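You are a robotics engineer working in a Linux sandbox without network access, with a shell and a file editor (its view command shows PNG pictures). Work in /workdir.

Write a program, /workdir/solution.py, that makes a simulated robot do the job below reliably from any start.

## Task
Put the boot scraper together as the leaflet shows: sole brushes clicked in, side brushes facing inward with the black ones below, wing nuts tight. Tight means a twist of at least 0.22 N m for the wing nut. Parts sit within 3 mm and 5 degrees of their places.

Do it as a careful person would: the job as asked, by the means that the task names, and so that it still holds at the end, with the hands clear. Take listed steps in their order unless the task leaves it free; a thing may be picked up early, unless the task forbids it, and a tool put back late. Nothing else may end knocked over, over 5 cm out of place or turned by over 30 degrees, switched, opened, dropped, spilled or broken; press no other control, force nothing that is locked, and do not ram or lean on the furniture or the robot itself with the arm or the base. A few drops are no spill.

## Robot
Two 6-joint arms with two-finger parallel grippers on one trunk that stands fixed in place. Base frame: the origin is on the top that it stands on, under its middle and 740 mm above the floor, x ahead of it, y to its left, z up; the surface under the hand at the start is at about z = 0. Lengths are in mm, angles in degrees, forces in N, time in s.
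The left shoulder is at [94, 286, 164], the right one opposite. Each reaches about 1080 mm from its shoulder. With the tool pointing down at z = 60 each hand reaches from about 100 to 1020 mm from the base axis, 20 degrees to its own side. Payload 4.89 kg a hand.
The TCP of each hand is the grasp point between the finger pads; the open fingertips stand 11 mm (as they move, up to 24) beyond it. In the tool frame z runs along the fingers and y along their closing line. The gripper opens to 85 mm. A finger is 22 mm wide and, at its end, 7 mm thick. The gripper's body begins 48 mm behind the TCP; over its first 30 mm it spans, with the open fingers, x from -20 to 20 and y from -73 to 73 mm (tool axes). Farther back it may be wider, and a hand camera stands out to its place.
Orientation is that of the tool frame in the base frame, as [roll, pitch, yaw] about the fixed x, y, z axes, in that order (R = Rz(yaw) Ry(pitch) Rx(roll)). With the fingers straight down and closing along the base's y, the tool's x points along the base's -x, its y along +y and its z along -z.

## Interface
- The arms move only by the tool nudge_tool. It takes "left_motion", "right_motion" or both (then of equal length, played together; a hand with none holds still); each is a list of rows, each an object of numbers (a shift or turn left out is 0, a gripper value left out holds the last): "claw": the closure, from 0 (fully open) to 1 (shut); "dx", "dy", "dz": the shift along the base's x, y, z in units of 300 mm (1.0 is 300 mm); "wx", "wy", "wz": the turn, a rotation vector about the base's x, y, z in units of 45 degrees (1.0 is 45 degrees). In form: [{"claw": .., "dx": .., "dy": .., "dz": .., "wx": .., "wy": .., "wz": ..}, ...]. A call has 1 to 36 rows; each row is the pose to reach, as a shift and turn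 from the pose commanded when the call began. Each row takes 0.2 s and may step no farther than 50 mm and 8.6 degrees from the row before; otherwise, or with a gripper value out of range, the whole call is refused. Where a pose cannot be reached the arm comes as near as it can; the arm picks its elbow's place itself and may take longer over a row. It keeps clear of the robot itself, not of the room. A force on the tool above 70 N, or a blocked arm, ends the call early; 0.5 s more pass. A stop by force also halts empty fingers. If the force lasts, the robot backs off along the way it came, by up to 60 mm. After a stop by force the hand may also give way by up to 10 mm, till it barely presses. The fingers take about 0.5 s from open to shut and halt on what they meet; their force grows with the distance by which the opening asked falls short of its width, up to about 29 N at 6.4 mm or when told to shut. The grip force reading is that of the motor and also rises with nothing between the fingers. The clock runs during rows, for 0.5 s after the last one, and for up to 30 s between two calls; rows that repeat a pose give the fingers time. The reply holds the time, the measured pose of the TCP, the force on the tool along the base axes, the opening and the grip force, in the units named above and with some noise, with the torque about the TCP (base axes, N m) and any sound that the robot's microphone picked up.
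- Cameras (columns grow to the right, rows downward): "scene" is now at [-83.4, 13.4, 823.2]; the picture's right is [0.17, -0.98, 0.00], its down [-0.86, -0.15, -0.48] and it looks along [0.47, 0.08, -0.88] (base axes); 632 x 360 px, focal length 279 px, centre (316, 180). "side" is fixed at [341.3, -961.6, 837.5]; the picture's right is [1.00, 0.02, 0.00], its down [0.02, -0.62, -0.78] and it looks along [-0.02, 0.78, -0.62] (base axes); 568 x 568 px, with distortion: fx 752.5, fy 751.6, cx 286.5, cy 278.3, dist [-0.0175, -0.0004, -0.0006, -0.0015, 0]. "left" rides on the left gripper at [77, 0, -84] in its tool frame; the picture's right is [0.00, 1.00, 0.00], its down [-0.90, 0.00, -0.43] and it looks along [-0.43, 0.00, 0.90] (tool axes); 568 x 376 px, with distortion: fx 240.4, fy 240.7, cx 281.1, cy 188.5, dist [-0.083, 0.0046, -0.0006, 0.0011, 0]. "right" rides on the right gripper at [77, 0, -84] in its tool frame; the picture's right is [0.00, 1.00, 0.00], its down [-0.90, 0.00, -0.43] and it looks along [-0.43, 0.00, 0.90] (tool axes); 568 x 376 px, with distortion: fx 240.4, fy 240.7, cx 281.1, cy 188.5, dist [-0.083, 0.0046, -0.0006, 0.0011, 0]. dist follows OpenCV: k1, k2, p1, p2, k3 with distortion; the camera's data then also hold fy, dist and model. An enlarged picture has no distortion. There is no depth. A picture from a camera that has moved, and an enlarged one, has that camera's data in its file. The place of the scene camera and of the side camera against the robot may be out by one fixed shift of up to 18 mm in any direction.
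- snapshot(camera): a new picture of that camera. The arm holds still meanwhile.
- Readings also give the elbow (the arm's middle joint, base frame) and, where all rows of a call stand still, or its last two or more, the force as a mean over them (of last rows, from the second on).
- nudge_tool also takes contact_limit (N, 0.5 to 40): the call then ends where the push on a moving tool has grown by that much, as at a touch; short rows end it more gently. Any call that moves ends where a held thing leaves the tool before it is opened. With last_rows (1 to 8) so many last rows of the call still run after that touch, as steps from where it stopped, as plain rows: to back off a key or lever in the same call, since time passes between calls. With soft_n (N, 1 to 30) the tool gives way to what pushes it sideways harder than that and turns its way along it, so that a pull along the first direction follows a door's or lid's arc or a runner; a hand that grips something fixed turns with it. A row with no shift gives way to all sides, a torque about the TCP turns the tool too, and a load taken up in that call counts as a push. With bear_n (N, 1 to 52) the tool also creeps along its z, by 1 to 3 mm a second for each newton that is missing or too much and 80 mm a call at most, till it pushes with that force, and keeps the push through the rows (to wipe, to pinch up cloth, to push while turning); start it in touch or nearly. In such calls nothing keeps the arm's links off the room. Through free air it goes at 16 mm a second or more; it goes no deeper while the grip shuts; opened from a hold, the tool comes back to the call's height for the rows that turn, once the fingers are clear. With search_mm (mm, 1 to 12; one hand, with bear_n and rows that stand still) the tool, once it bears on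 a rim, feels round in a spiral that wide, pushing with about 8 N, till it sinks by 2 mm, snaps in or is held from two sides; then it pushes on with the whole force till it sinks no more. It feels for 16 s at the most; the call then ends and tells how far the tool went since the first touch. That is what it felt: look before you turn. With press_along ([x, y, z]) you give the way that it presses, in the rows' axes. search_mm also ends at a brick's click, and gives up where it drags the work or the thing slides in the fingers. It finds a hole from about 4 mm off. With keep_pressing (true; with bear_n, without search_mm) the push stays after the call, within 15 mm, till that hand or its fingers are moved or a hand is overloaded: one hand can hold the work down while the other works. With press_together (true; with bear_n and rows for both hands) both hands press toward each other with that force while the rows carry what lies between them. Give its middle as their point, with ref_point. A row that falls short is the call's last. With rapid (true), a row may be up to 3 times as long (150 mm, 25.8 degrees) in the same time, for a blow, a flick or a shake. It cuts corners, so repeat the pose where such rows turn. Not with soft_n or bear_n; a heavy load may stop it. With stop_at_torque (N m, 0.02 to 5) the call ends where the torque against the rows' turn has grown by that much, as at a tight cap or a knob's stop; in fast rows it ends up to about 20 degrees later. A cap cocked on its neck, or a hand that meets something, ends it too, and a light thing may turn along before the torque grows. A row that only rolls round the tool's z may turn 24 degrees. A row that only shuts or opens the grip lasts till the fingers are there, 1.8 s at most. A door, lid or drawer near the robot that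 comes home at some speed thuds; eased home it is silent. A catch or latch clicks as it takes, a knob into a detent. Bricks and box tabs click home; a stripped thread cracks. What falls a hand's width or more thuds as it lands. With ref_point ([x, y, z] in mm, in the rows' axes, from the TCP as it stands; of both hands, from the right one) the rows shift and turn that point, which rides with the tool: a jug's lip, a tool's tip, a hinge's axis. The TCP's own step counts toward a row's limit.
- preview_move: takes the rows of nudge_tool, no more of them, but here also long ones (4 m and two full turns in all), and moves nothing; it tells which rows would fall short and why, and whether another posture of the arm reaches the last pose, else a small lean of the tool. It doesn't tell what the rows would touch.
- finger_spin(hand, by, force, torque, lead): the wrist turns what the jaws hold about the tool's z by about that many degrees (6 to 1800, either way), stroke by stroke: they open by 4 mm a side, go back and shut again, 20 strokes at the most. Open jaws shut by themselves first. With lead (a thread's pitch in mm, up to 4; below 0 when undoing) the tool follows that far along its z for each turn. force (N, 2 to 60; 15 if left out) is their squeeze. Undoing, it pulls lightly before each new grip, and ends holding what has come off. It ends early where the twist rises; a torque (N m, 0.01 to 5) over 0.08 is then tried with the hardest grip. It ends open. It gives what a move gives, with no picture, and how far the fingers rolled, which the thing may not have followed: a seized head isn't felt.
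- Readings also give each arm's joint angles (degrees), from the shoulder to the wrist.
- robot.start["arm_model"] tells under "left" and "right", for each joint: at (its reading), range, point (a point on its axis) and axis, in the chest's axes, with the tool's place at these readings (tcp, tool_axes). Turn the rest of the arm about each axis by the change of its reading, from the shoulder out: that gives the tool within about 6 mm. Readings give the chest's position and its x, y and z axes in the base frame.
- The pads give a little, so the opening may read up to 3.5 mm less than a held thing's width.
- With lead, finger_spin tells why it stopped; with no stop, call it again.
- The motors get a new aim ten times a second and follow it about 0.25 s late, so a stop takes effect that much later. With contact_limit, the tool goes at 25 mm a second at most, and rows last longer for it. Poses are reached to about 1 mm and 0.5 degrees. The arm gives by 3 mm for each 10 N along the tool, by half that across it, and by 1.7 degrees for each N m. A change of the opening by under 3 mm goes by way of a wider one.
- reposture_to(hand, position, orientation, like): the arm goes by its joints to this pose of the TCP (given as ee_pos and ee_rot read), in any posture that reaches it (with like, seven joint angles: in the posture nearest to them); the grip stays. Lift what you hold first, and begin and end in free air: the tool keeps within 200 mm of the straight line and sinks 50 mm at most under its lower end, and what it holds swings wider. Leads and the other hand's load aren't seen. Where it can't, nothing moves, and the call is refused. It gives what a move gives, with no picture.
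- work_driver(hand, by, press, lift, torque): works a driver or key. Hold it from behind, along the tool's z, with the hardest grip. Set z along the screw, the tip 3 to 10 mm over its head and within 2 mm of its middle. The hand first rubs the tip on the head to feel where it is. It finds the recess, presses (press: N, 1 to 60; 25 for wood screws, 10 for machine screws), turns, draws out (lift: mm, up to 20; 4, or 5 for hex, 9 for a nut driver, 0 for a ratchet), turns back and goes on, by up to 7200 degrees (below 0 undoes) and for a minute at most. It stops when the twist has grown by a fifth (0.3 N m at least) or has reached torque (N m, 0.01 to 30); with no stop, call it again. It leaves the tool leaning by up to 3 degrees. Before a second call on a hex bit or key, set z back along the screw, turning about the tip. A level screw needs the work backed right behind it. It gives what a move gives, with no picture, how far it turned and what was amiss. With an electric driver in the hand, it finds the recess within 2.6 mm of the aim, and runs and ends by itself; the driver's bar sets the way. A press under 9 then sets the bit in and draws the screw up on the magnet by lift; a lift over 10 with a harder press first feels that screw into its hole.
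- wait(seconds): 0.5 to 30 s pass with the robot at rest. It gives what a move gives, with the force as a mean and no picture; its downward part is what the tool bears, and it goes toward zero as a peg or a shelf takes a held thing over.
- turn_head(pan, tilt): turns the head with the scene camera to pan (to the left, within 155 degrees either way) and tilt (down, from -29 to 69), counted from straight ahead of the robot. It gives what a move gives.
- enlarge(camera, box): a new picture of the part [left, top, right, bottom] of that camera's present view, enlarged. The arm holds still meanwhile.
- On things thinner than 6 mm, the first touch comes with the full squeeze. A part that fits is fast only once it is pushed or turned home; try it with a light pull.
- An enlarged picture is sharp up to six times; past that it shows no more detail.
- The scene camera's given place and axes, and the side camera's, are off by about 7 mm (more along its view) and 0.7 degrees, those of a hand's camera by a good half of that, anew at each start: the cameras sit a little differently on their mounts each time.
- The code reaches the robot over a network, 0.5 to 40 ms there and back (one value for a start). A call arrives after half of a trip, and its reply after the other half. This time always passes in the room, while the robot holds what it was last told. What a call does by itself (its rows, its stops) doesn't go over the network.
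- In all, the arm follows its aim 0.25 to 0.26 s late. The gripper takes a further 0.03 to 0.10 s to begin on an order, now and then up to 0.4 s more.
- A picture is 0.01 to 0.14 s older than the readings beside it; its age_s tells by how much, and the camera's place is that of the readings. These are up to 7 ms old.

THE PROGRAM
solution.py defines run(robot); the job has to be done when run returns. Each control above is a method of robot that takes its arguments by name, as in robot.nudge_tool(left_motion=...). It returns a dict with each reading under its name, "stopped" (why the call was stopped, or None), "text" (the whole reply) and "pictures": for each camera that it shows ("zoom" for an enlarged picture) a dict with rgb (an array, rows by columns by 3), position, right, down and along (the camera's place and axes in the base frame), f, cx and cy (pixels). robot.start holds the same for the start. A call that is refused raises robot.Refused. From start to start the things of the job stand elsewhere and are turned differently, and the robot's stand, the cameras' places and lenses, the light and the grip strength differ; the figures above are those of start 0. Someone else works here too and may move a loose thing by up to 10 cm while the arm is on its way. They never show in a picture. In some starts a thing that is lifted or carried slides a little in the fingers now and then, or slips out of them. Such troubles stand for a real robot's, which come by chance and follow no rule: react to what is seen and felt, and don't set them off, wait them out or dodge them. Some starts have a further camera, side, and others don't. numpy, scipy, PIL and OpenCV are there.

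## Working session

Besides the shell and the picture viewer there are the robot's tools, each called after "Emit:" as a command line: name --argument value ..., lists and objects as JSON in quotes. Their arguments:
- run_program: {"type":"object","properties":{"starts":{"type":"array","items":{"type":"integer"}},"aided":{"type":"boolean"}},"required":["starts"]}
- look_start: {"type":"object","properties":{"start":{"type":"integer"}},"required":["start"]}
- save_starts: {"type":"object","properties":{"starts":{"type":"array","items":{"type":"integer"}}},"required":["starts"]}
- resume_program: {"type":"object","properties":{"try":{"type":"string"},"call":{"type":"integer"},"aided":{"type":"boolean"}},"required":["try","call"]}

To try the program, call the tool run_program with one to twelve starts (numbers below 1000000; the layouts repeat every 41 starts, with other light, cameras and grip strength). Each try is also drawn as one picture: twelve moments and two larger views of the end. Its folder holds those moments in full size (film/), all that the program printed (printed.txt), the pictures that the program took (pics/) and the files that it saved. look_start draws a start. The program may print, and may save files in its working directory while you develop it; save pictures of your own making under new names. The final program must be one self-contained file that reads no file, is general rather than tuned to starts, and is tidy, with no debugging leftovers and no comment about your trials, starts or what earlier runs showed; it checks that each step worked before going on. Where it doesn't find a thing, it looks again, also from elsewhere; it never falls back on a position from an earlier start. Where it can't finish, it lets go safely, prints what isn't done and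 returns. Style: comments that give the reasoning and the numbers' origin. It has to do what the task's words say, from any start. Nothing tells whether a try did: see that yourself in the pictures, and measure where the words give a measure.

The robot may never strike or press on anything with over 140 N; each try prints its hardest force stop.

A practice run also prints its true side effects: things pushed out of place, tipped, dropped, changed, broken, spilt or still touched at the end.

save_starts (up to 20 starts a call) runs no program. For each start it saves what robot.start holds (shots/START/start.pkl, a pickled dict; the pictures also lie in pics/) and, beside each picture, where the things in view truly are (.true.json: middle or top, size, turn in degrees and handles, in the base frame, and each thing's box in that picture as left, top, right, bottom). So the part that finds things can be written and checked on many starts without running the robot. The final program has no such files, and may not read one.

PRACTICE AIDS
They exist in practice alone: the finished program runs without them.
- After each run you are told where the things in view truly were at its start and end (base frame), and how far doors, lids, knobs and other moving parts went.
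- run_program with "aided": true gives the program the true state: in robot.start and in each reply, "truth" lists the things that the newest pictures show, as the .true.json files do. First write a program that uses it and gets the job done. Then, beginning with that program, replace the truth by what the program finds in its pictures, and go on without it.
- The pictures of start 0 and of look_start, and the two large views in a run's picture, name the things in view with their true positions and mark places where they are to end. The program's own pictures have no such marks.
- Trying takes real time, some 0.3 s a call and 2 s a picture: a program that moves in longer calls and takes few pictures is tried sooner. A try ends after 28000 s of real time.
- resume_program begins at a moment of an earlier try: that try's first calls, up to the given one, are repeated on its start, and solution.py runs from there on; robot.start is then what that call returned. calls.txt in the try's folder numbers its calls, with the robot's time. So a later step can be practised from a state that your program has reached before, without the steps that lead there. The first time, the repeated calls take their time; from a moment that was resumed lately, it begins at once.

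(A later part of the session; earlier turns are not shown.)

```bash
cd /workdir; cat src/p8_grip.py src/p90_look.py
```

```text
# ---------------------------------------------------------------- choosing grips

GRIP_GAP = 2.0  # least gap beside the fingers and the arm on the slow way down
LOOK_RISE = 70.0  # over its grip, where the fingers clear the highest part, the hand looks at a part


@dataclass
class Grip:
    hand: Hand
    kind: Kind
    local: np.ndarray  # the hand's pose in the part's own frame
    opening: float
    width: float  # of the part between the pads
    level: np.ndarray  # local once the part has lined up with the pads
    cost: float = 0.0
    askew: bool = False  # the part may not be the way up that it is taken to be
    righted: "Grip" = None  # the same grip once the hand has turned a lying part up

    def pose(self, thing):
        """The hand's pose when the part is where the thing is."""
        tilt = about_z(thing.yaw)[:2, :2] @ self.local[3:5]
        return self.hand.arm.unwound(np.r_[thing.points(self.local[:3]), tilt, self.local[5] + thing.yaw])

    def part(self, pose):
        """Where the part is when the hand has that pose."""
        yaw = pose[5] - self.local[5]
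        foot = pose[:3] - about_z(yaw) @ self.local[:3]
        return Thing(self.kind, foot[:2], yaw, foot[2])

    def shift(self, along):
        """Takes note that the part sits so much farther along the pads."""
        self.local = self.local - np.r_[along * heading(self.local[5]), 0, 0, 0, 0]

    def load(self):
        """The part as spheres in the tool frame."""
        spine = Thing(self.kind, np.zeros(2), 0).spine()
        return np.c_[(spine - self.local[:3]) @ tool_axes(self.local),
                     np.full(len(spine), max(self.kind.width, self.kind.height) / 2)]


# How a lying part is turned up about its length. A point of the pads (beside their middle, back from
# their tips) holds a point of the part, given by its y and z before and after. The hand has a yaw, and
# a tilt before and after that keeps its camera and its fingers' corners just clear of the table.
# A sole's weight is in its wood, so 48 degrees let it fall onto that. A nut lies 90 to 122 degrees
# from upright, is taken by the tips of its wings, and comes to stand from 24 degrees.
RIGHTING = {SOLE: ((0, 0), (0, 22), (14, 28), [(0, 0, 48), (180, 0, 48)]),
            SLEEVE: ((6.5, 6), (5, 9), (0, 19), [(270, -40, 50), (90, -50, 40)]),
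            NUT: ((9, 3), (5, 4), (4, 18.5), [(270, -43, 55), (90, -55, 43)])}


def righting_grips(hand, kind):
    (beside, back), before, after, turns = RIGHTING[kind.standing]
    width = kind.width if kind.standing is SOLE else kind.length
    pad = [0, beside, back - fingertip(width)]
    for yaw, *tilts in turns:
        first, last = (np.r_[np.r_[0, point] - rotation([tilt, 0, 0]) @ pad, tilt, 0, yaw]
                       for point, tilt in zip((before, after), tilts))
        righted = Grip(hand, kind.standing, last, width + 8, width, last, askew=True)
        yield Grip(hand, kind, first, width + 16, width, first, -100, righted=righted)


def grips(hand, kind, upright):
    """Ways to hold a part. To be fitted it is held upright at its middle, else any way will do.

    For a lying part, the ways that turn it up count as upright.
    """
    if kind.tipped_from:
        yield from righting_grips(hand, kind)
        if upright:
            return
    long = kind.length > 100
    yaws = ANY_YAW if kind is SLEEVE else (0, 180) if long or upright else (0, 180, 90, 270)
    if kind is NUT and not upright:
        yaws += (-20, 20, 160, 200)
    shifts = (0, -15, 15, -30, 30) if long and not upright else (0,)
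    leans = (0,) if upright else (0, -12, 12, -24, 24, -36, 36)
    rolls = (0, -8, 8, -15, 15, -23, 23, -30, 30) if long and not upright else (0,)
    for yaw, shift, lean, roll in itertools.product(yaws, shifts, leans, rolls):
        width = kind.length if yaw % 180 == 90 else kind.width
        # The fingers' lowest corner stays clear of the table, and the higher finger must get a hold.
        leaning, rolling = np.abs(np.sin(np.radians([lean, roll])))
        span = width * np.sqrt(1 - rolling ** 2) + kind.height * rolling
        tips = max(kind.tips, 2.5 + 11 * leaning + (span / 2 + 4) * rolling)
        if tips + width / 2 * rolling > kind.height - 7 or (roll and abs(lean) > 12):
            continue
        local, level = make_pose((0, 0), 0, yaw, lean, roll), make_pose((0, 0), 0, yaw, lean)
        for pose in local, level:
            pose[:3] = [shift, 0, tips + 8] - (fingertip(width) - 8) * tool_axes(pose)[:, 2]
        cost = abs(lean) + abs(shift) + 2 * abs(roll) + (kind.standing is NUT) * abs(wrap(yaw, 180)) / 2
        for spare in (kind.opening - kind.width, 7):
            yield Grip(hand, kind, local if roll else level, min(round(span) + spare, 85), width, level,
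                       cost + kind.opening - kind.width - spare)


def way_down_gap(hand, poses, opening, boxes, load=NOTHING):
    """Least gap round the arm and round the fingers on the way straight down to each pose."""
    poses = np.atleast_2d(poses)
    gaps = box_distance(from_tool(poses, finger_points(opening).reshape(-1, 3)), boxes).min(1)
    for share in (0, 0.25, 0.5, 1):
        left = gaps >= GRIP_GAP
        if left.any():
            on_the_way = poses[left] + np.outer(TRAVEL_Z - poses[left, 2], lift(share))
            gaps[left] = np.minimum(gaps[left], hand.room_left(on_the_way, load, boxes, fingers=False))
    return gaps


def tightness(gap):
    return 5 * max(12 - gap, 0)


def clear_grips(hand, part, upright):
    """The grips with which the hand gets at a part where it lies and sees it, the best first."""
    boxes, clear = hand.room.boxes(without=part), []
    options = list(grips(hand, part.kind, upright))
    for opening in {grip.opening for grip in options}:
        group = [grip for grip in options if grip.opening == opening]
        poses = np.array([grip.pose(part) for grip in group])
        sights = np.linspace(from_tool(poses, CAMERA_AT[None])[:, 0] + LOOK_RISE * UP, part.points(UP), 12)
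        in_view = part.astray | (box_distance(sights, hand.room.furniture()).min(0) > 5)
        clear += [replace(grip, cost=grip.cost + tightness(gap))
                  for grip, gap in zip(group, way_down_gap(hand, poses, opening, boxes) * in_view) if gap >= GRIP_GAP]
    return sorted(clear, key=lambda grip: grip.cost)


def fitting_gaps(hand, place, base):
    """For each yaw of the hand over the base, the gap that the arm keeps as it fits a part."""
    upright = next(grips(hand, place.kind, upright=True))
    poses = [upright.pose(place.on(base, yaw)) for yaw in ANY_YAW]
    gaps = way_down_gap(hand, poses, place.kind.opening, hand.room.furniture())
    if place.kind is NUT:  # from there, each stroke goes half a turn clockwise
        gaps = np.min([np.roll(gaps, shift) for shift in range(len(ANY_YAW) // 2 + 1)], 0)
    return dict(zip(ANY_YAW, gaps))


def out_of_reach(hands, base, gap):
    """Whether the base has an empty place at which neither hand can work with that gap."""
    for place in hands[0].room.empty_places():
        yaws = [(yaw + flip) % 360 for yaw in place.yaws for flip in (0, 180)]
        if not any(max(map(fitting_gaps(hand, place, base).get, yaws)) >= gap for hand in hands):
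            return True
    return False


def best_fitting(hands, parts, places):
    """The grip, part, place and yaw with which a part is best taken straight to a place, or None."""
    base, ways = hands[0].room.base, []
    for hand in hands:
        picks = [(grip, part) for part in parts for grip in clear_grips(hand, part, upright=True)]
        for place in places if picks else ():
            gaps = fitting_gaps(hand, place, base)
            for (grip, part), yaw in itertools.product(picks, place.yaws):
                gap = gaps[(yaw + grip.local[5]) % 360]
                if gap >= GRIP_GAP:
                    turn = abs(wrap(base.yaw + yaw - part.yaw))
                    cost = grip.cost + tightness(gap) - min(gap, 60) / 6 + 6 * hand.parked + turn / 60
                    ways.append((cost, grip, part, place, yaw))
    return min(ways, key=lambda way: way[0])[1:] if ways else None


def free_spots(room, kind):
    """Where a part could be put down in the kit's half of the table, roomy spots near the base first."""
    far, left = room.corner
    spots = [Thing(kind, xy, yaw) for xy in grid(np.arange(120, far - 90, 25), np.arange(left - 880, left - 90, 25))
             for yaw in ((0, 45, 90, 135) if kind.length > 100 else (0,))]
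    gaps = box_distance([spot.spine() for spot in spots], room.boxes()).min(1) - kind.width / 2
    costs = norm([spot.xy - room.base.xy for spot in spots]) - 6 * np.minimum(gaps, 45)
    return [spots[i] for i in np.argsort(costs) if gaps[i] > 22]


def best_spot(grip, places):
    """A free spot where the grip can put its part down so that it can go on to one of the places."""
    room, hands = grip.hand.room, (grip.hand, grip.hand.other)
    spots = free_spots(room, grip.kind)
    places = None if grip.kind.tipped_from else places
    turns = (0, 180) if grip.kind.length > 100 else range(0, 360, 45)
    for some in np.array_split(spots, len(spots) // 40 + 1):
        some = [replace(spot, yaw=spot.yaw + turn) for spot in some for turn in turns]
        gaps = way_down_gap(grip.hand, [grip.pose(spot) for spot in some], grip.opening, room.boxes(),
                            grip.load()) if some else ()
        for spot in itertools.islice((spot for spot, gap in zip(some, gaps) if gap > 12), 0, None, 3):
            way = best_fitting(hands, [spot], places) if places else None
            if (way and way[0].cost < 15) or (not places and any(clear_grips(hand, spot, True) for hand in hands)):
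                return spot
    return None

# ---------------------------------------------------------------- looking round

# Points to look down at, as x and the distance from the table's left edge; together they cover
# all of the table that the arms sweep over. Each look takes in a circle of this radius.
STATIONS = [(520, 170), (520, 430), (225, 430), (225, 170), (225, 690), (520, 690), (520, 950), (225, 950)]
LOOK_RADIUS = 235.0


def look_down(hands, xy):
    """A wide and an enlarged picture of the table round a point, or none if no hand gets there."""
    target = np.r_[xy, 20.0]
    left_first = xy[1] > hands[0].room.corner[1] - 560
    for hand in hands if left_first else hands[::-1]:
        found = hand.viewpoint(target, 400, 300)
        if found is not None and hand.route(hand.aim, found[0]):
            hand.travel(found[0])
            return [hand.snapshot(), hand.zoom(target + on_table(ring(190, 18)))]
    return []


def looks(hands, points):
    """Looks down at one point after the other, and yields each point with its pictures."""
    for xy in points:
        pictures = look_down(hands, xy)
        if pictures:
            yield xy, pictures


def stations(room, shift=(0, 0)):
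    return [np.add((x, room.corner[1] - beside), shift) for x, beside in STATIONS]


def map_table(room, views):
    """Takes the table's corner and the easels from the views, and returns the table's plan."""
    pictures = [picture for _, pair in views for picture in pair]
    room.corner = table_corner(pictures)
    plan = Plan(pictures, (90, room.corner[1] - 1250), room.corner - 8, 0, 3.0)
    room.fixtures = easels(plan)
    return plan


def find_base(room, views, reach=LOOK_RADIUS):
    """The base as the first view shows it that surely does, else as the best one does, or None."""
    found = []
    for xy, pictures in views:
        found += find(BASE, pictures, xy, reach, room.furniture())
        if any(base.score > SURE_MATCH[BASE] for base in found):
            break
    if not found:
        return None
    base = max(found, key=lambda base: base.score)
    before = room.base or base
    return replace(base, yaw=before.yaw + wrap(base.yaw - before.yaw, 180))


def glance_at_base(hand):
    base = hand.room.base
    return find_base(hand.room, [(base.xy, [hand.snapshot()])], 130) or base


def note_parts(room, xy, pictures, lost=None):
    """Brings the list of loose parts up to date with a view. One of the kind lost may lie anyhow."""
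    seen = [part for kind in KIT for part in find(kind, pictures, xy, LOOK_RADIUS, room.furniture() + room.scraper())]
    if lost is not None:
        known = [part.xy for part in room.loose if part.score > SURE_MATCH[part.kind] and not part.astray]
        seen = [part for part in seen if part.kind is not lost or near(part.xy, known, 14)]
        seen += [part for part in find_astray(room, lost, pictures, xy, LOOK_RADIUS) if not near(part.xy, known, 14)]
    for part in seen:
        part.score *= 0.7 ** (near(part.xy, [other.xy for other in room.let_downs], 12) + (near(part.xy, room.foreign, 6) > 0))
    for part in room.loose:  # one that ought to show and does not gives way to the next that is found
        if norm(part.xy - xy) < 150 and pictures[0].shows(part.corners()).all():
            part.score *= 1 if near(part.xy, [other.xy for other in seen], 12) else 0.6
    room.loose = sort_out(seen + room.loose, room.missing)
    sure = [part.xy for part in room.loose if part.score > SURE_MATCH[part.kind] and not part.astray]
    room.clutter = [shape for shape in room.clutter if not sure or box_distance(on_table(np.array(sure)), [shape]).min() > 0]


def stud_views(hand):
    """Takes the hand to four poses of unlike yaw, lean and height over the base."""
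    base = hand.room.base
    for yaw, lean, z in ((-100, 0, 200), (-30, 25, 200), (30, -10, 260), (100, 13, 190)):
        # So far from the base's middle the hand has the studs' tops in the middle of its view.
        aside = CAMERA_AT[0] - (z - CAMERA_AT[2] - STUD_TOP) * np.tan(np.radians(SIGHT - lean))
        changes = np.array(list(itertools.product((0, -20, 20), (0, 50, 100), (0, 60), range(0, 360, 60))))
        poses = hand.arm.unwound([make_pose(base.xy + aside * heading(yaw + turn) + shift * heading(way),
                                            z + higher, yaw + turn, lean) for turn, shift, higher, way in changes])
        best = hand.first_clear(poses, np.abs(changes[:, :3]).sum(1))
        if best is not None and hand.route(hand.aim, poses[best]):
            hand.travel(poses[best])
            yield


def studs_in_view(hand, pose, base):
    """The indices of the studs whose tops are bare and show from a pose."""
    view = hand.view(pose)
    if hand.grip is not None:
        view.hide(hand.grip.part(pose).corners(3))
    capped = [place.xy for place in hand.room.filled if place.kind is NUT]
    return [index for index, top in enumerate(stud_tops(base))
            if tuple(STUDS[index]) not in capped and view.shows(top + on_table(ring(6))).all()]


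def sight_studs(hand, base, reach):
    return [sighting for index in studs_in_view(hand, hand.pose, base)
            for sighting in sight_stud(hand.zoom([stud_tops(base)[index]]), base, index, reach)]


def calibrate(hands):
    """Finds from the studs how the cameras sit and which way round the base lies. Tells if all fits."""
    room, ways = hands[0].room, {0: [], 180: []}
    for hand in hands[::-1]:
        hand.camera.mount = np.zeros(6)
        for _ in stud_views(hand):
            # The base as this very view shows it tells best where the studs are in the pictures.
            room.base = glance_at_base(hand)
            # The studs stand 15 mm off the plate's middle, so they show only for the right way round.
            for turn in ways:
                if len(ways[turn]) + 3 > len(ways[180 - turn]):
                    ways[turn] += sight_studs(hand, replace(room.base, yaw=room.base.yaw + turn), 12)
    turn, sightings = max(ways.items(), key=lambda way: len(way[1]))
    if len(sightings) < 12:
        return False
    room.base = fit_base(replace(room.base, yaw=room.base.yaw + turn), sightings, [hand.camera for hand in hands])
    fitting = [sighting.picture.camera for sighting in sightings if norm(sighting.miss(room.base)) < 0.6]
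    return len(fitting) > 0.8 * len(sightings) and all(fitting.count(hand.camera) >= 7 for hand in hands)


def survey(hands):
    room = hands[0].room
    first = [hand.picture_from(hand.robot.start["pictures"][hand.side]) for hand in hands]
    for picture in first:
        learn_table_tint(picture)
    room.corner = table_corner(first)
    for shift in ((0, 0), (40, -50), (-40, 50)):
        views = list(looks(hands, stations(room, shift)))
        map_table(room, views)
        room.base = find_base(room, views)
        if room.base and (calibrate(hands) or calibrate(hands)):
            break
    else:
        raise Trouble("the base and its studs were not found")
    plan = map_table(room, views)  # once more, now that the cameras are known
    for view in views:
        note_parts(room, *view)
    room.clutter = clutter(plan, room.boxes())
    covered = plan.xy[plan.seen & (surfaces(plan)["table"] < 0.2)]
    room.foreign = covered[box_distance(on_table(covered), room.scraper() + [part.box() for part in room.loose]) > 25]


def search(hands, kind, around=None):
    """Looks until all loose parts of a kind are known: round a point first, then everywhere."""
    room = hands[0].room
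    points = [] if around is None else [around, *(around + ring(120, 3))]
    points += stations(room, 50 * heading(110 * room.searches))
    room.searches += 1
    for view in looks(hands, points):
        note_parts(room, *view, kind)
        if sum(part.kind.standing is kind and part.score > 0.8 * SURE_MATCH[part.kind] for part in room.loose) >= room.missing(kind):
            return


def look_closely(hands, part):
    """How a part that has gone astray lies, as it shows from straight above."""
    room, target = hands[0].room, part.points(part.kind.height / 2 * UP)
    views = [(*view, hand) for hand in hands if (view := hand.viewpoint(target, 220))]
    for pose, _, hand in sorted(views, key=lambda view: view[1] + 5 * view[2].parked):
        if hand.route(hand.aim, pose):
            hand.travel(pose)
            picture = hand.zoom(target + on_table(ring(part.kind.length / 2 + 50)))
            found = sort_out(find_astray(room, part.kind.standing, [picture], part.xy, 30), lambda kind: 1)
            # Among the scraper's parts, less of the ground shows round it.
            if found and found[0].score > (0.5 if found[0].z else 0.8) * SURE_MATCH[found[0].kind]:
                return replace(found[0], astray=bool(found[0].z or found[0].kind.tipped_from))
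    raise PartMissing(f"the {part.kind.name} is not where it seemed to be", part)


def stud_lookout(hand, over, tried):
    """A pose near the one over the base from which the studs show, above all those under that one."""
    base = hand.room.base
    poses = over + np.pad(grid(spread(75, 7), spread(75, 7)), ((0, 0), (0, 4)))
    poses = [pose for pose in poses[hand.room_left(poses) >= min(MARGIN, hand.room_left(over)[0])]
             if all(stride(pose - other) > 30 for other in tried)]
    worth = np.where(norm(stud_tops(base)[:, :2] - over[:2]) < 60, 150, 30)
    return min(poses, key=lambda pose: stride(pose - over) - worth[studs_in_view(hand, pose, base)].sum(), default=over)


def base_by_studs(hand, guess, reach, point):
    """The base as its studs show it, within reach of a guess, or None. Studs near a point count most."""
    sightings = [replace(sighting, weight=100 / (60 + norm(stud_tops(guess)[sighting.index, :2] - point)))
                 for sighting in sight_studs(hand, guess, reach)]
    least = np.clip(len(studs_in_view(hand, hand.pose, guess)), 1, 2)  # two check each other
    for count in range(len(sightings), least - 1, -1):
        for some in itertools.combinations(sightings, count):
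            base = fit_base(guess, some)
            if max(norm(sighting.miss(base)) for sighting in some) < 0.8:
                return base
    return None


def locate_base(hand, over):
    """Measures the base anew from about a pose over it; it is loose, and pressing on it can shift it."""
    room, tried = hand.room, []
    for reach in (4, 8, 12):
        tried.append(stud_lookout(hand, over, tried))
        hand.travel(tried[-1])
        base = base_by_studs(hand, room.base, reach, over[:2]) or base_by_studs(hand, glance_at_base(hand), 12, over[:2])
        if base:
            room.base = base
            return
    raise BaseLost("the studs are not where they were")


def inspect(hand, part):
    """A part measured from close by. Its yaw stays near the old one if it looks the same both ways."""
    kind, room = part.kind, hand.room
    picture = hand.zoom(part.corners(24))
    found = find(kind, [picture], part.xy, 14, room.furniture())
    if found:
        period = PATTERNS[kind][1]
        seen = replace(found[0], yaw=part.yaw + (wrap(found[0].yaw - part.yaw, period) if period else 0))
        fitted = measure(picture, seen, OUTLINES[kind], (12, 4) if kind in (BLACK, YELLOW) else 4, TURN_REACH[kind])
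        if fitted.score > LEAST_FIT[kind]:
            aslant = abs(hand.pose[3:5] @ heading(part.yaw)) > 4  # then a sole's bristles hide one of its edges
            return replace(seen if kind is SOLE and aslant else fitted, score=1.0)
    raise PartMissing(f"the {kind.name} is not where it was", part)
```

```bash
cd /workdir; cat src/p91_handle.py src/p92_job.py
```

```text
# ---------------------------------------------------------------- handling parts

def pick_up(grip, part):
    hand, room = grip.hand, grip.hand.room
    hand.travel(at_height(grip.pose(part), TRAVEL_Z), grip.opening)
    if not part.astray:  # such a one has just been looked at
        if not hand.creep(grip.pose(part) + lift(LOOK_RISE)):
            hand.shunned.append(hand.pose)
            raise PartLost(f"something is in the way over the {part.kind.name}", part)
        seen = inspect(hand, part)
        room.exchange(part, seen)
        part = seen
    pose = grip.pose(part)
    if way_down_gap(hand, pose, grip.opening, room.boxes(without=part))[0] <= 0:
        raise Trouble(f"the {part.kind.name} needs another grip")
    try:
        hand.settle(pose + lift(part.kind.height + 4), 1.0)
        hand.settle(pose)
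        hand.hold(1, 0)
        if abs(hand.width - grip.width) > 4:
            raise Trouble(f"the fingers did not close on the {part.kind.name}")
    except Trouble as trouble:
        hand.shunned.append(pose)
        raise PartLost(str(trouble), part) from trouble
    room.exchange(part)
    # The pads centre the part and line it up; only its place along them is left to chance.
    along = (hand.pose - pose)[:2] @ heading(part.yaw + grip.local[5]) * heading(grip.local[5])
    hand.grip = replace(grip, local=grip.level + np.r_[along, hand.pose[2] - pose[2], 0, 0, 0], askew=part.astray)
    if not (grip.local[3:5].any() or part.astray or part.kind is SOLE):  # a sole's shadow blurs its ends
        along, across, fit = seen_in_hand(hand)
        if fit > LEAST_FIT[part.kind]:
            hand.grip.shift(along)
            # What shows beside the middle between the pads is an error of the camera's place.
            hand.camera.mount[0] -= 0.5 * np.clip(across, -1, 1)
    hand.lift_out()
    hand.grip = grip.righted or hand.grip


def seen_in_hand(hand):
    """Where the carried part shows, against where it is taken to be: along, across, and the fit."""
    part = hand.grip.part(hand.pose)
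    seen = measure(hand.zoom(part.corners(8)), part, OUTLINES[part.kind], (5, 3), TURN_REACH[part.kind])
    return np.r_[(seen.xy - part.xy) @ about_z(hand.pose[5])[:2, :2], seen.score]


def put_down(hand, places=None):
    """Puts the carried part on the table, where it can be taken up well for one of the places."""
    room, early_touches = hand.room, []
    for _ in range(4):
        spot = best_spot(hand.grip, places) or best_spot(hand.grip, None)
        if spot is None:
            break
        pose = hand.grip.pose(spot)
        hand.travel(at_height(pose, TRAVEL_Z))
        if hand.creep(pose + lift(15), 4):
            hand.follow([pose + lift(height) for height in np.arange(14, -10, -1)], contact_limit=3)
        early = hand.pose[2] - pose[2]
        # A part that hangs low or askew in the fingers touches early too, but at any spot alike.
        if early < 14 or any(abs(early - other) < 8 for other in early_touches):
            hand.sink(pose[2] + 2, 5)
            room.loose.append(replace(spot, score=1.0, astray=hand.grip.askew))
            hand.let_go()
            hand.line(hand.aim - np.r_[20 * tool_axes(hand.aim)[:, 2], 0, 0, 0], step=3)  # a finger may be under it
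            hand.rise()
            return
        early_touches.append(early)
        room.clutter.append(spot.box())
        hand.rise()
    raise Trouble(f"there is no room to put the {hand.grip.kind.name} down")


def set_aside(hands, parts, places=None):
    """Moves the part that is easiest to get at to a better spot. Tells if any could be got at."""
    picks = [(grip, part) for part in parts for hand in hands for grip in clear_grips(hand, part, upright=False)[:1]]
    if picks:
        grip, part = min(picks, key=lambda pick: pick[0].cost)
        pick_up(grip, part)
        put_down(grip.hand, places)
    return bool(picks)


def pull_base(hands):
    """Pulls the base by a stud, as little as will do, if the arms cannot work at all its places."""
    room = hands[0].room
    base = room.base
    for distance, stud in itertools.product((20, 32, 45, 70, 100), STUDS):
        # A pull straight away from the middle does not turn the base.
        goal = replace(base, xy=base.points([*(distance * stud / norm(stud)), 0])[:2])
        if box_distance(goal.corners(), room.furniture() + room.clutter).min() > 3 and not out_of_reach(hands, goal, 8):
            break
    else:
        raise Trouble("there is no place for the base at which the arms can work")
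    swept = [replace(base, xy=xy).box() for xy in np.linspace(base.xy, goal.xy, 4)]
    in_the_way = [part for part in room.loose if box_distance(on_table(part.spine()[:, :2]), swept).min() < part.kind.width / 2 + 5]
    if in_the_way:
        room.clutter += swept
        try:
            if not set_aside(hands, in_the_way):
                raise Trouble("a part that cannot be got at lies in the way of the base")
        finally:
            room.clutter = [shape for shape in room.clutter if shape not in swept]
        return

    # Half way up the stud the fingertips are above the soles, and the palm is above the stud's top.
    stack = [place.z + place.kind.height for place in room.filled if place.kind in (SLEEVE, BLACK, YELLOW)]
    z = max([50] + stack) + 2 + fingertip(8)
    ways = [(min(way_down_gap(hand, hand.arm.unwound([make_pose(at.points([*stud, 0]), z, yaw) for at in (base, goal)]),
                              30, room.furniture())), hand, yaw) for hand in hands for yaw in ANY_YAW]
    # Best of all, a finger pushes the stud with its face.
    pull = (goal.xy - base.xy) / distance
    gap, hand, yaw = max(ways, key=lambda way: min(way[0], 20) - 8 * abs(pull @ heading(way[2])))
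    if gap < GRIP_GAP:
        raise Trouble("the base cannot be got at")
    locate_base(hand, hand.arm.unwound(make_pose(base.points([*stud, 0]), TRAVEL_Z, yaw)))
    if norm(room.base.xy - base.xy) < 5:
        pose = hand.arm.unwound(make_pose(room.base.points([*stud, 0]), z, yaw))
        hand.travel(at_height(pose, TRAVEL_Z), 30)
        hand.settle(at_height(pose, STUD_TOP + 30), 1.0)
        hand.settle(pose)
        hand.hold(1, 0)
        start = hand.pose
        hand.line(start + np.r_[goal.xy - base.xy + 4 * pull, 2, 0, 0, 0], step=2)  # 25 N, under which the arm gives by 4
        hand.aim = hand.pose
        hand.hold(1, 30)
        room.base = replace(room.base, xy=room.base.xy + (hand.pose - start)[:2])
        hand.rise()
        locate_base(hand, hand.aim)


# ---------------------------------------------------------------- fitting parts

# Height of a part's underside just before it meets the base: fences 19, slots 33, studs 100.4.
ENTRY = {SOLE: 23.0, BAR: 36.0, **dict.fromkeys((SLEEVE, BLACK, YELLOW, NUT), STUD_TOP + 3)}
# A part that shows farther than this from its place in the fingers is gripped anew. Sleeves find their way anyhow.
MOST_SLIDE = {SOLE: 4.0, BAR: 1.2, SLEEVE: 4.0, BLACK: 1.2, YELLOW: 1.2, NUT: 1.8}
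PITCH = 1.25  # of the M8 studs
TIGHT = 0.38  # N m; 0.22 is asked, a reading strays by 0.05, and the thread bears 0.9


def line_up(hand, place, yaw):
    """Takes the carried part to just above its place, and returns the pose at which it is home."""
    room = hand.room
    locate_base(hand, at_height(hand.grip.pose(place.on(room.base, yaw)), TRAVEL_Z))
    home = hand.grip.pose(place.on(room.base, yaw))
    if way_down_gap(hand, home, place.kind.opening, room.furniture())[0] <= 0:
        raise Trouble("the base has moved out of this hand's reach")
    if stride(at_height(home, TRAVEL_Z) - hand.aim) > 10:
        hand.travel(at_height(home, TRAVEL_Z))
    entry = lift(ENTRY[place.kind] - place.z)
    hand.settle(home + entry + lift(6), 1.0)
    along = seen_in_hand(hand)[0]
    if abs(along) > MOST_SLIDE[place.kind]:
        raise Trouble(f"the {place.kind.name} has slid in the fingers")
    if place.kind is SOLE:  # against the dark plate its end shows well, though by half a mm too short
        hand.grip.shift(along + 0.5)
        home = hand.grip.pose(place.on(room.base, yaw))
    hand.settle(home + entry)
    return home


def click_in(hand, home):
    """A sole brush snaps in under 8 N, or under 16 N if its ramps have to guide it."""
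    hand.heard = ""
    for force in (2, 5, 10, 16):
        hand.hold(6, bear_n=force)
        if force >= 10 and hand.heard.rfind("snap") > hand.heard.rfind("pop"):
            return hand.pose[2] < home[2] + 12  # it may hang lower than it did
    return False


def slide_in(hand, home):
    """Lowers a long part into its slots or over its studs. Where it catches, it is tried a little aside."""
    way = 1
    for attempt, shift in enumerate([(0, 0), (1, 0), (-1, 0), (0, 1), (0, -1), (2, 0), (-2, 0)]):
        if attempt:
            aside = about_z(home[5])[:2, :2] @ shift * 0.9 * way
            goal = np.r_[home[:2] + aside, hand.pose[2] + 2.5, home[3:]]
            hand.follow(goal)
            hand.correct(goal)
        # 3 N on one end would turn it in the fingers; the last edge to catch on lies 20 below the first.
        past = max(home[2], home[2] + ENTRY[hand.grip.kind] - hand.grip.part(home).z - 28)
        if hand.sink(past, 2.2) < 3.5 and hand.sink(home[2], 4) < 3.5:
            return True
        if not attempt:  # away from the end that the moment shows to bear
            way = np.sign(hand.moment[:2] @ heading(home[5] + 90)) or 1
    return False


def thread_on(hand):
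    """Lowers a sleeve until the gripper's body, 48 behind the TCP, is just over the stud."""
    end = STUD_TOP - 48 + 3
    for width in (2, 3, 4):
        if hand.sink(end, 5) < 2:
            return True
        hand.hold(2, bear_n=5, search_mm=width)
    return hand.sink(end, 5) < 2


def start_nut(hand):
    """Sets the nut on the stud's tip and gives it half a turn, which takes up the thread."""
    hand.hold(10, bear_n=2.5)
    nut = hand.grip.part(hand.pose)
    hand.follow([hand.grip.pose(replace(nut, yaw=nut.yaw - 22.5 * i)) for i in range(1, 9)], bear_n=3, stop_at_torque=0.3)
    return hand.tug()


def tighten(hand, first):
    """Turns the started nut down in strokes of half a turn, each from the pose first, until it is tight."""
    for stroke in range(1, 19):
        start = first - lift(stroke * PITCH / 2)
        hand.hold(1, 50)  # wider than the wings
        hand.roll(start[5] - hand.aim[5])
        hand.settle(start, 0.8)
        hand.hold(1, 0)
        if hand.width < NUT.width - 5:
            raise PartLost("the wing nut is not between the fingers", Thing(NUT, first[:2], 0))
        if hand.roll(-180, PITCH / 2, stop_at_torque=0.2):
            continue
        twists = [0]
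        while hand.aim[5] > start[5] - 180:  # at rest the reading is a mean, and a true one
            hand.follow([hand.aim - [0, 0, 0, 0, 0, 5]] * 4)
            twists.append(hand.moment[2])
            if np.mean(twists[-2:]) > TIGHT:
                if stroke < 7:  # it has 6.5 mm to go, which is ten strokes
                    raise Trouble("the wing nut binds before it is down")
                return
    raise Trouble("the wing nut does not get tight")


def fit(hand, place, yaw):
    room, kind = hand.room, place.kind
    home = line_up(hand, place, yaw)
    entry = hand.aim
    if kind is SOLE:
        done = click_in(hand, home)
    elif kind is NUT:
        done = start_nut(hand)
    else:
        done = thread_on(hand) if kind is SLEEVE else slide_in(hand, home)
    if not done:
        raise Trouble(f"the {kind.name} did not go home")
    if kind is NUT:
        nut = hand.grip.part(hand.pose)
        first = make_pose(nut.xy, STUD_TOP - 0.9 + hand.grip.local[2], entry[5])
        hand.grip = None
        tighten(hand, first)
        hand.hold(1, 50)
    else:
        hand.let_go()
    room.filled.append(place)
    hand.rise()


def press_home(hands, part):
    """If a part has fallen onto an empty place of its own, presses it home. Tells if it then has its height."""
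    room = hands[0].room
    place = next((place for place in room.empty_places() if place.kind is part.kind is not NUT for yaw in place.yaws
                  if norm(place.on(room.base).xy - part.xy) < 6 and abs(wrap(room.base.yaw + yaw - part.yaw)) < 8), None)
    if place is None:
        return False
    gap, hand, yaw = max(((gap, hand, yaw) for hand in hands for yaw, gap in fitting_gaps(hand, place, room.base).items()
                          if (yaw - place.yaws[0]) % 180 == 0 or place.kind is SLEEVE), key=lambda way: way[0])
    width = 11 if place.kind is SLEEVE else 0  # astride the stud
    holes = [0, -13.5 * (place.kind in (BLACK, YELLOW)), place.kind.height + fingertip(width)]

    def on_top():
        top = place.on(room.base).points(holes)
        return hand.arm.unwound(make_pose(top, top[2], room.base.yaw + yaw))

    locate_base(hand, at_height(on_top(), TRAVEL_Z))
    hand.travel(at_height(on_top(), TRAVEL_Z), width)
    hand.settle(at_height(on_top(), STUD_TOP + 55), 1.0)
    hand.creep(on_top() + lift(8), 3)
    above = hand.sink(on_top()[2] - 6, 4) - 6
    if abs(above) < 5 and place.kind is SOLE:
        hand.hold(6, bear_n=18)
        above = hand.pose[2] - on_top()[2]
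    hand.rise()
    if abs(above) < 3:
        room.exchange(part)
        room.filled.append(place)
    return abs(above) < 3

# ---------------------------------------------------------------- the job

def make_way(hands, parts, places=None):
    """Moves one of the parts to a better spot, or else something that lies in the way of that."""
    neighbours = [other for other in hands[0].room.loose if all(other is not part for part in parts)
                  and box_distance(other.spine(), [part.box() for part in parts]).min() < 70]
    if not (set_aside(hands, parts, places) or set_aside(hands, neighbours)):
        raise PartLost(f"no {parts[0].kind.name} can be got at", parts[0])


def rescue(hands, part):
    """Takes a part that has gone astray one step nearer to standing on the table, or to its place."""
    seen = look_closely(hands, part)
    hands[0].room.exchange(part, seen)
    if seen.astray and not press_home(hands, seen):
        make_way(hands, [seen])


def advance(hands, places):
    """Fits a part at one of the places, or does what has to be done before that."""
    room, kind = hands[0].room, places[0].kind
    parts = [part for part in room.loose if part.kind is kind]
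    strays = [part for part in room.loose if part.astray]
    if strays:
        rescue(hands, max(strays, key=lambda part: part.score))
    elif out_of_reach(hands, room.base, GRIP_GAP if room.filled else 5):
        pull_base(hands)
    elif not parts:
        search(hands, kind)
    elif way := best_fitting(hands, parts, places):
        grip, part, place, yaw = way
        pick_up(grip, part)
        fit(grip.hand, place, yaw)
    else:
        make_way(hands, parts, places)


def free_hands(hands):
    """Gets both hands empty and into free air."""
    for hand in hands:
        if hand.grip is None and hand.aim[2] < TRAVEL_Z - 5:
            hand.let_go()
        hand.rise()
        if hand.grip is not None:
            put_down(hand)


def recover(hands, trouble):
    """Frees the hands and looks for what has gone astray."""
    room = hands[0].room
    free_hands(hands)
    if isinstance(trouble, BaseLost):
        room.base = find_base(room, looks(hands, [room.base.xy] + stations(room))) or room.base
    if isinstance(trouble, PartLost):
        room.exchange(trouble.part)
        if isinstance(trouble, PartMissing):
            room.let_downs.append(trouble.part)
        search(hands, trouble.part.kind.standing, trouble.part.xy)


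def assemble(hands):
    room, trouble = hands[0].room, None
    for places in STEPS:
        for _ in range(20 + 5 * len(places)):
            empty = [place for place in places if place not in room.filled]
            if not empty:
                break
            try:
                if trouble is not None:
                    recover(hands, trouble)
                trouble = None
                advance(hands, empty)
            except Trouble as newest:
                print(f"{newest}; trying again")
                trouble = newest
        else:
            raise Trouble(f"too many tries for the {places[0].kind.name}")


def run(robot):
    room = Room()
    hands = left, right = Hand(robot, "left", room), Hand(robot, "right", room)
    left.other, right.other = right, left
    try:
        survey(hands)
        assemble(hands)
        print("The boot scraper is put together.")
    except Trouble as trouble:
        undone = [place.kind.name for place in room.empty_places()]
        print(f"Stopped: {trouble}. Not fitted: {', '.join(undone)}.")
    free_hands(hands)
    for hand in hands:
        hand.park()
```

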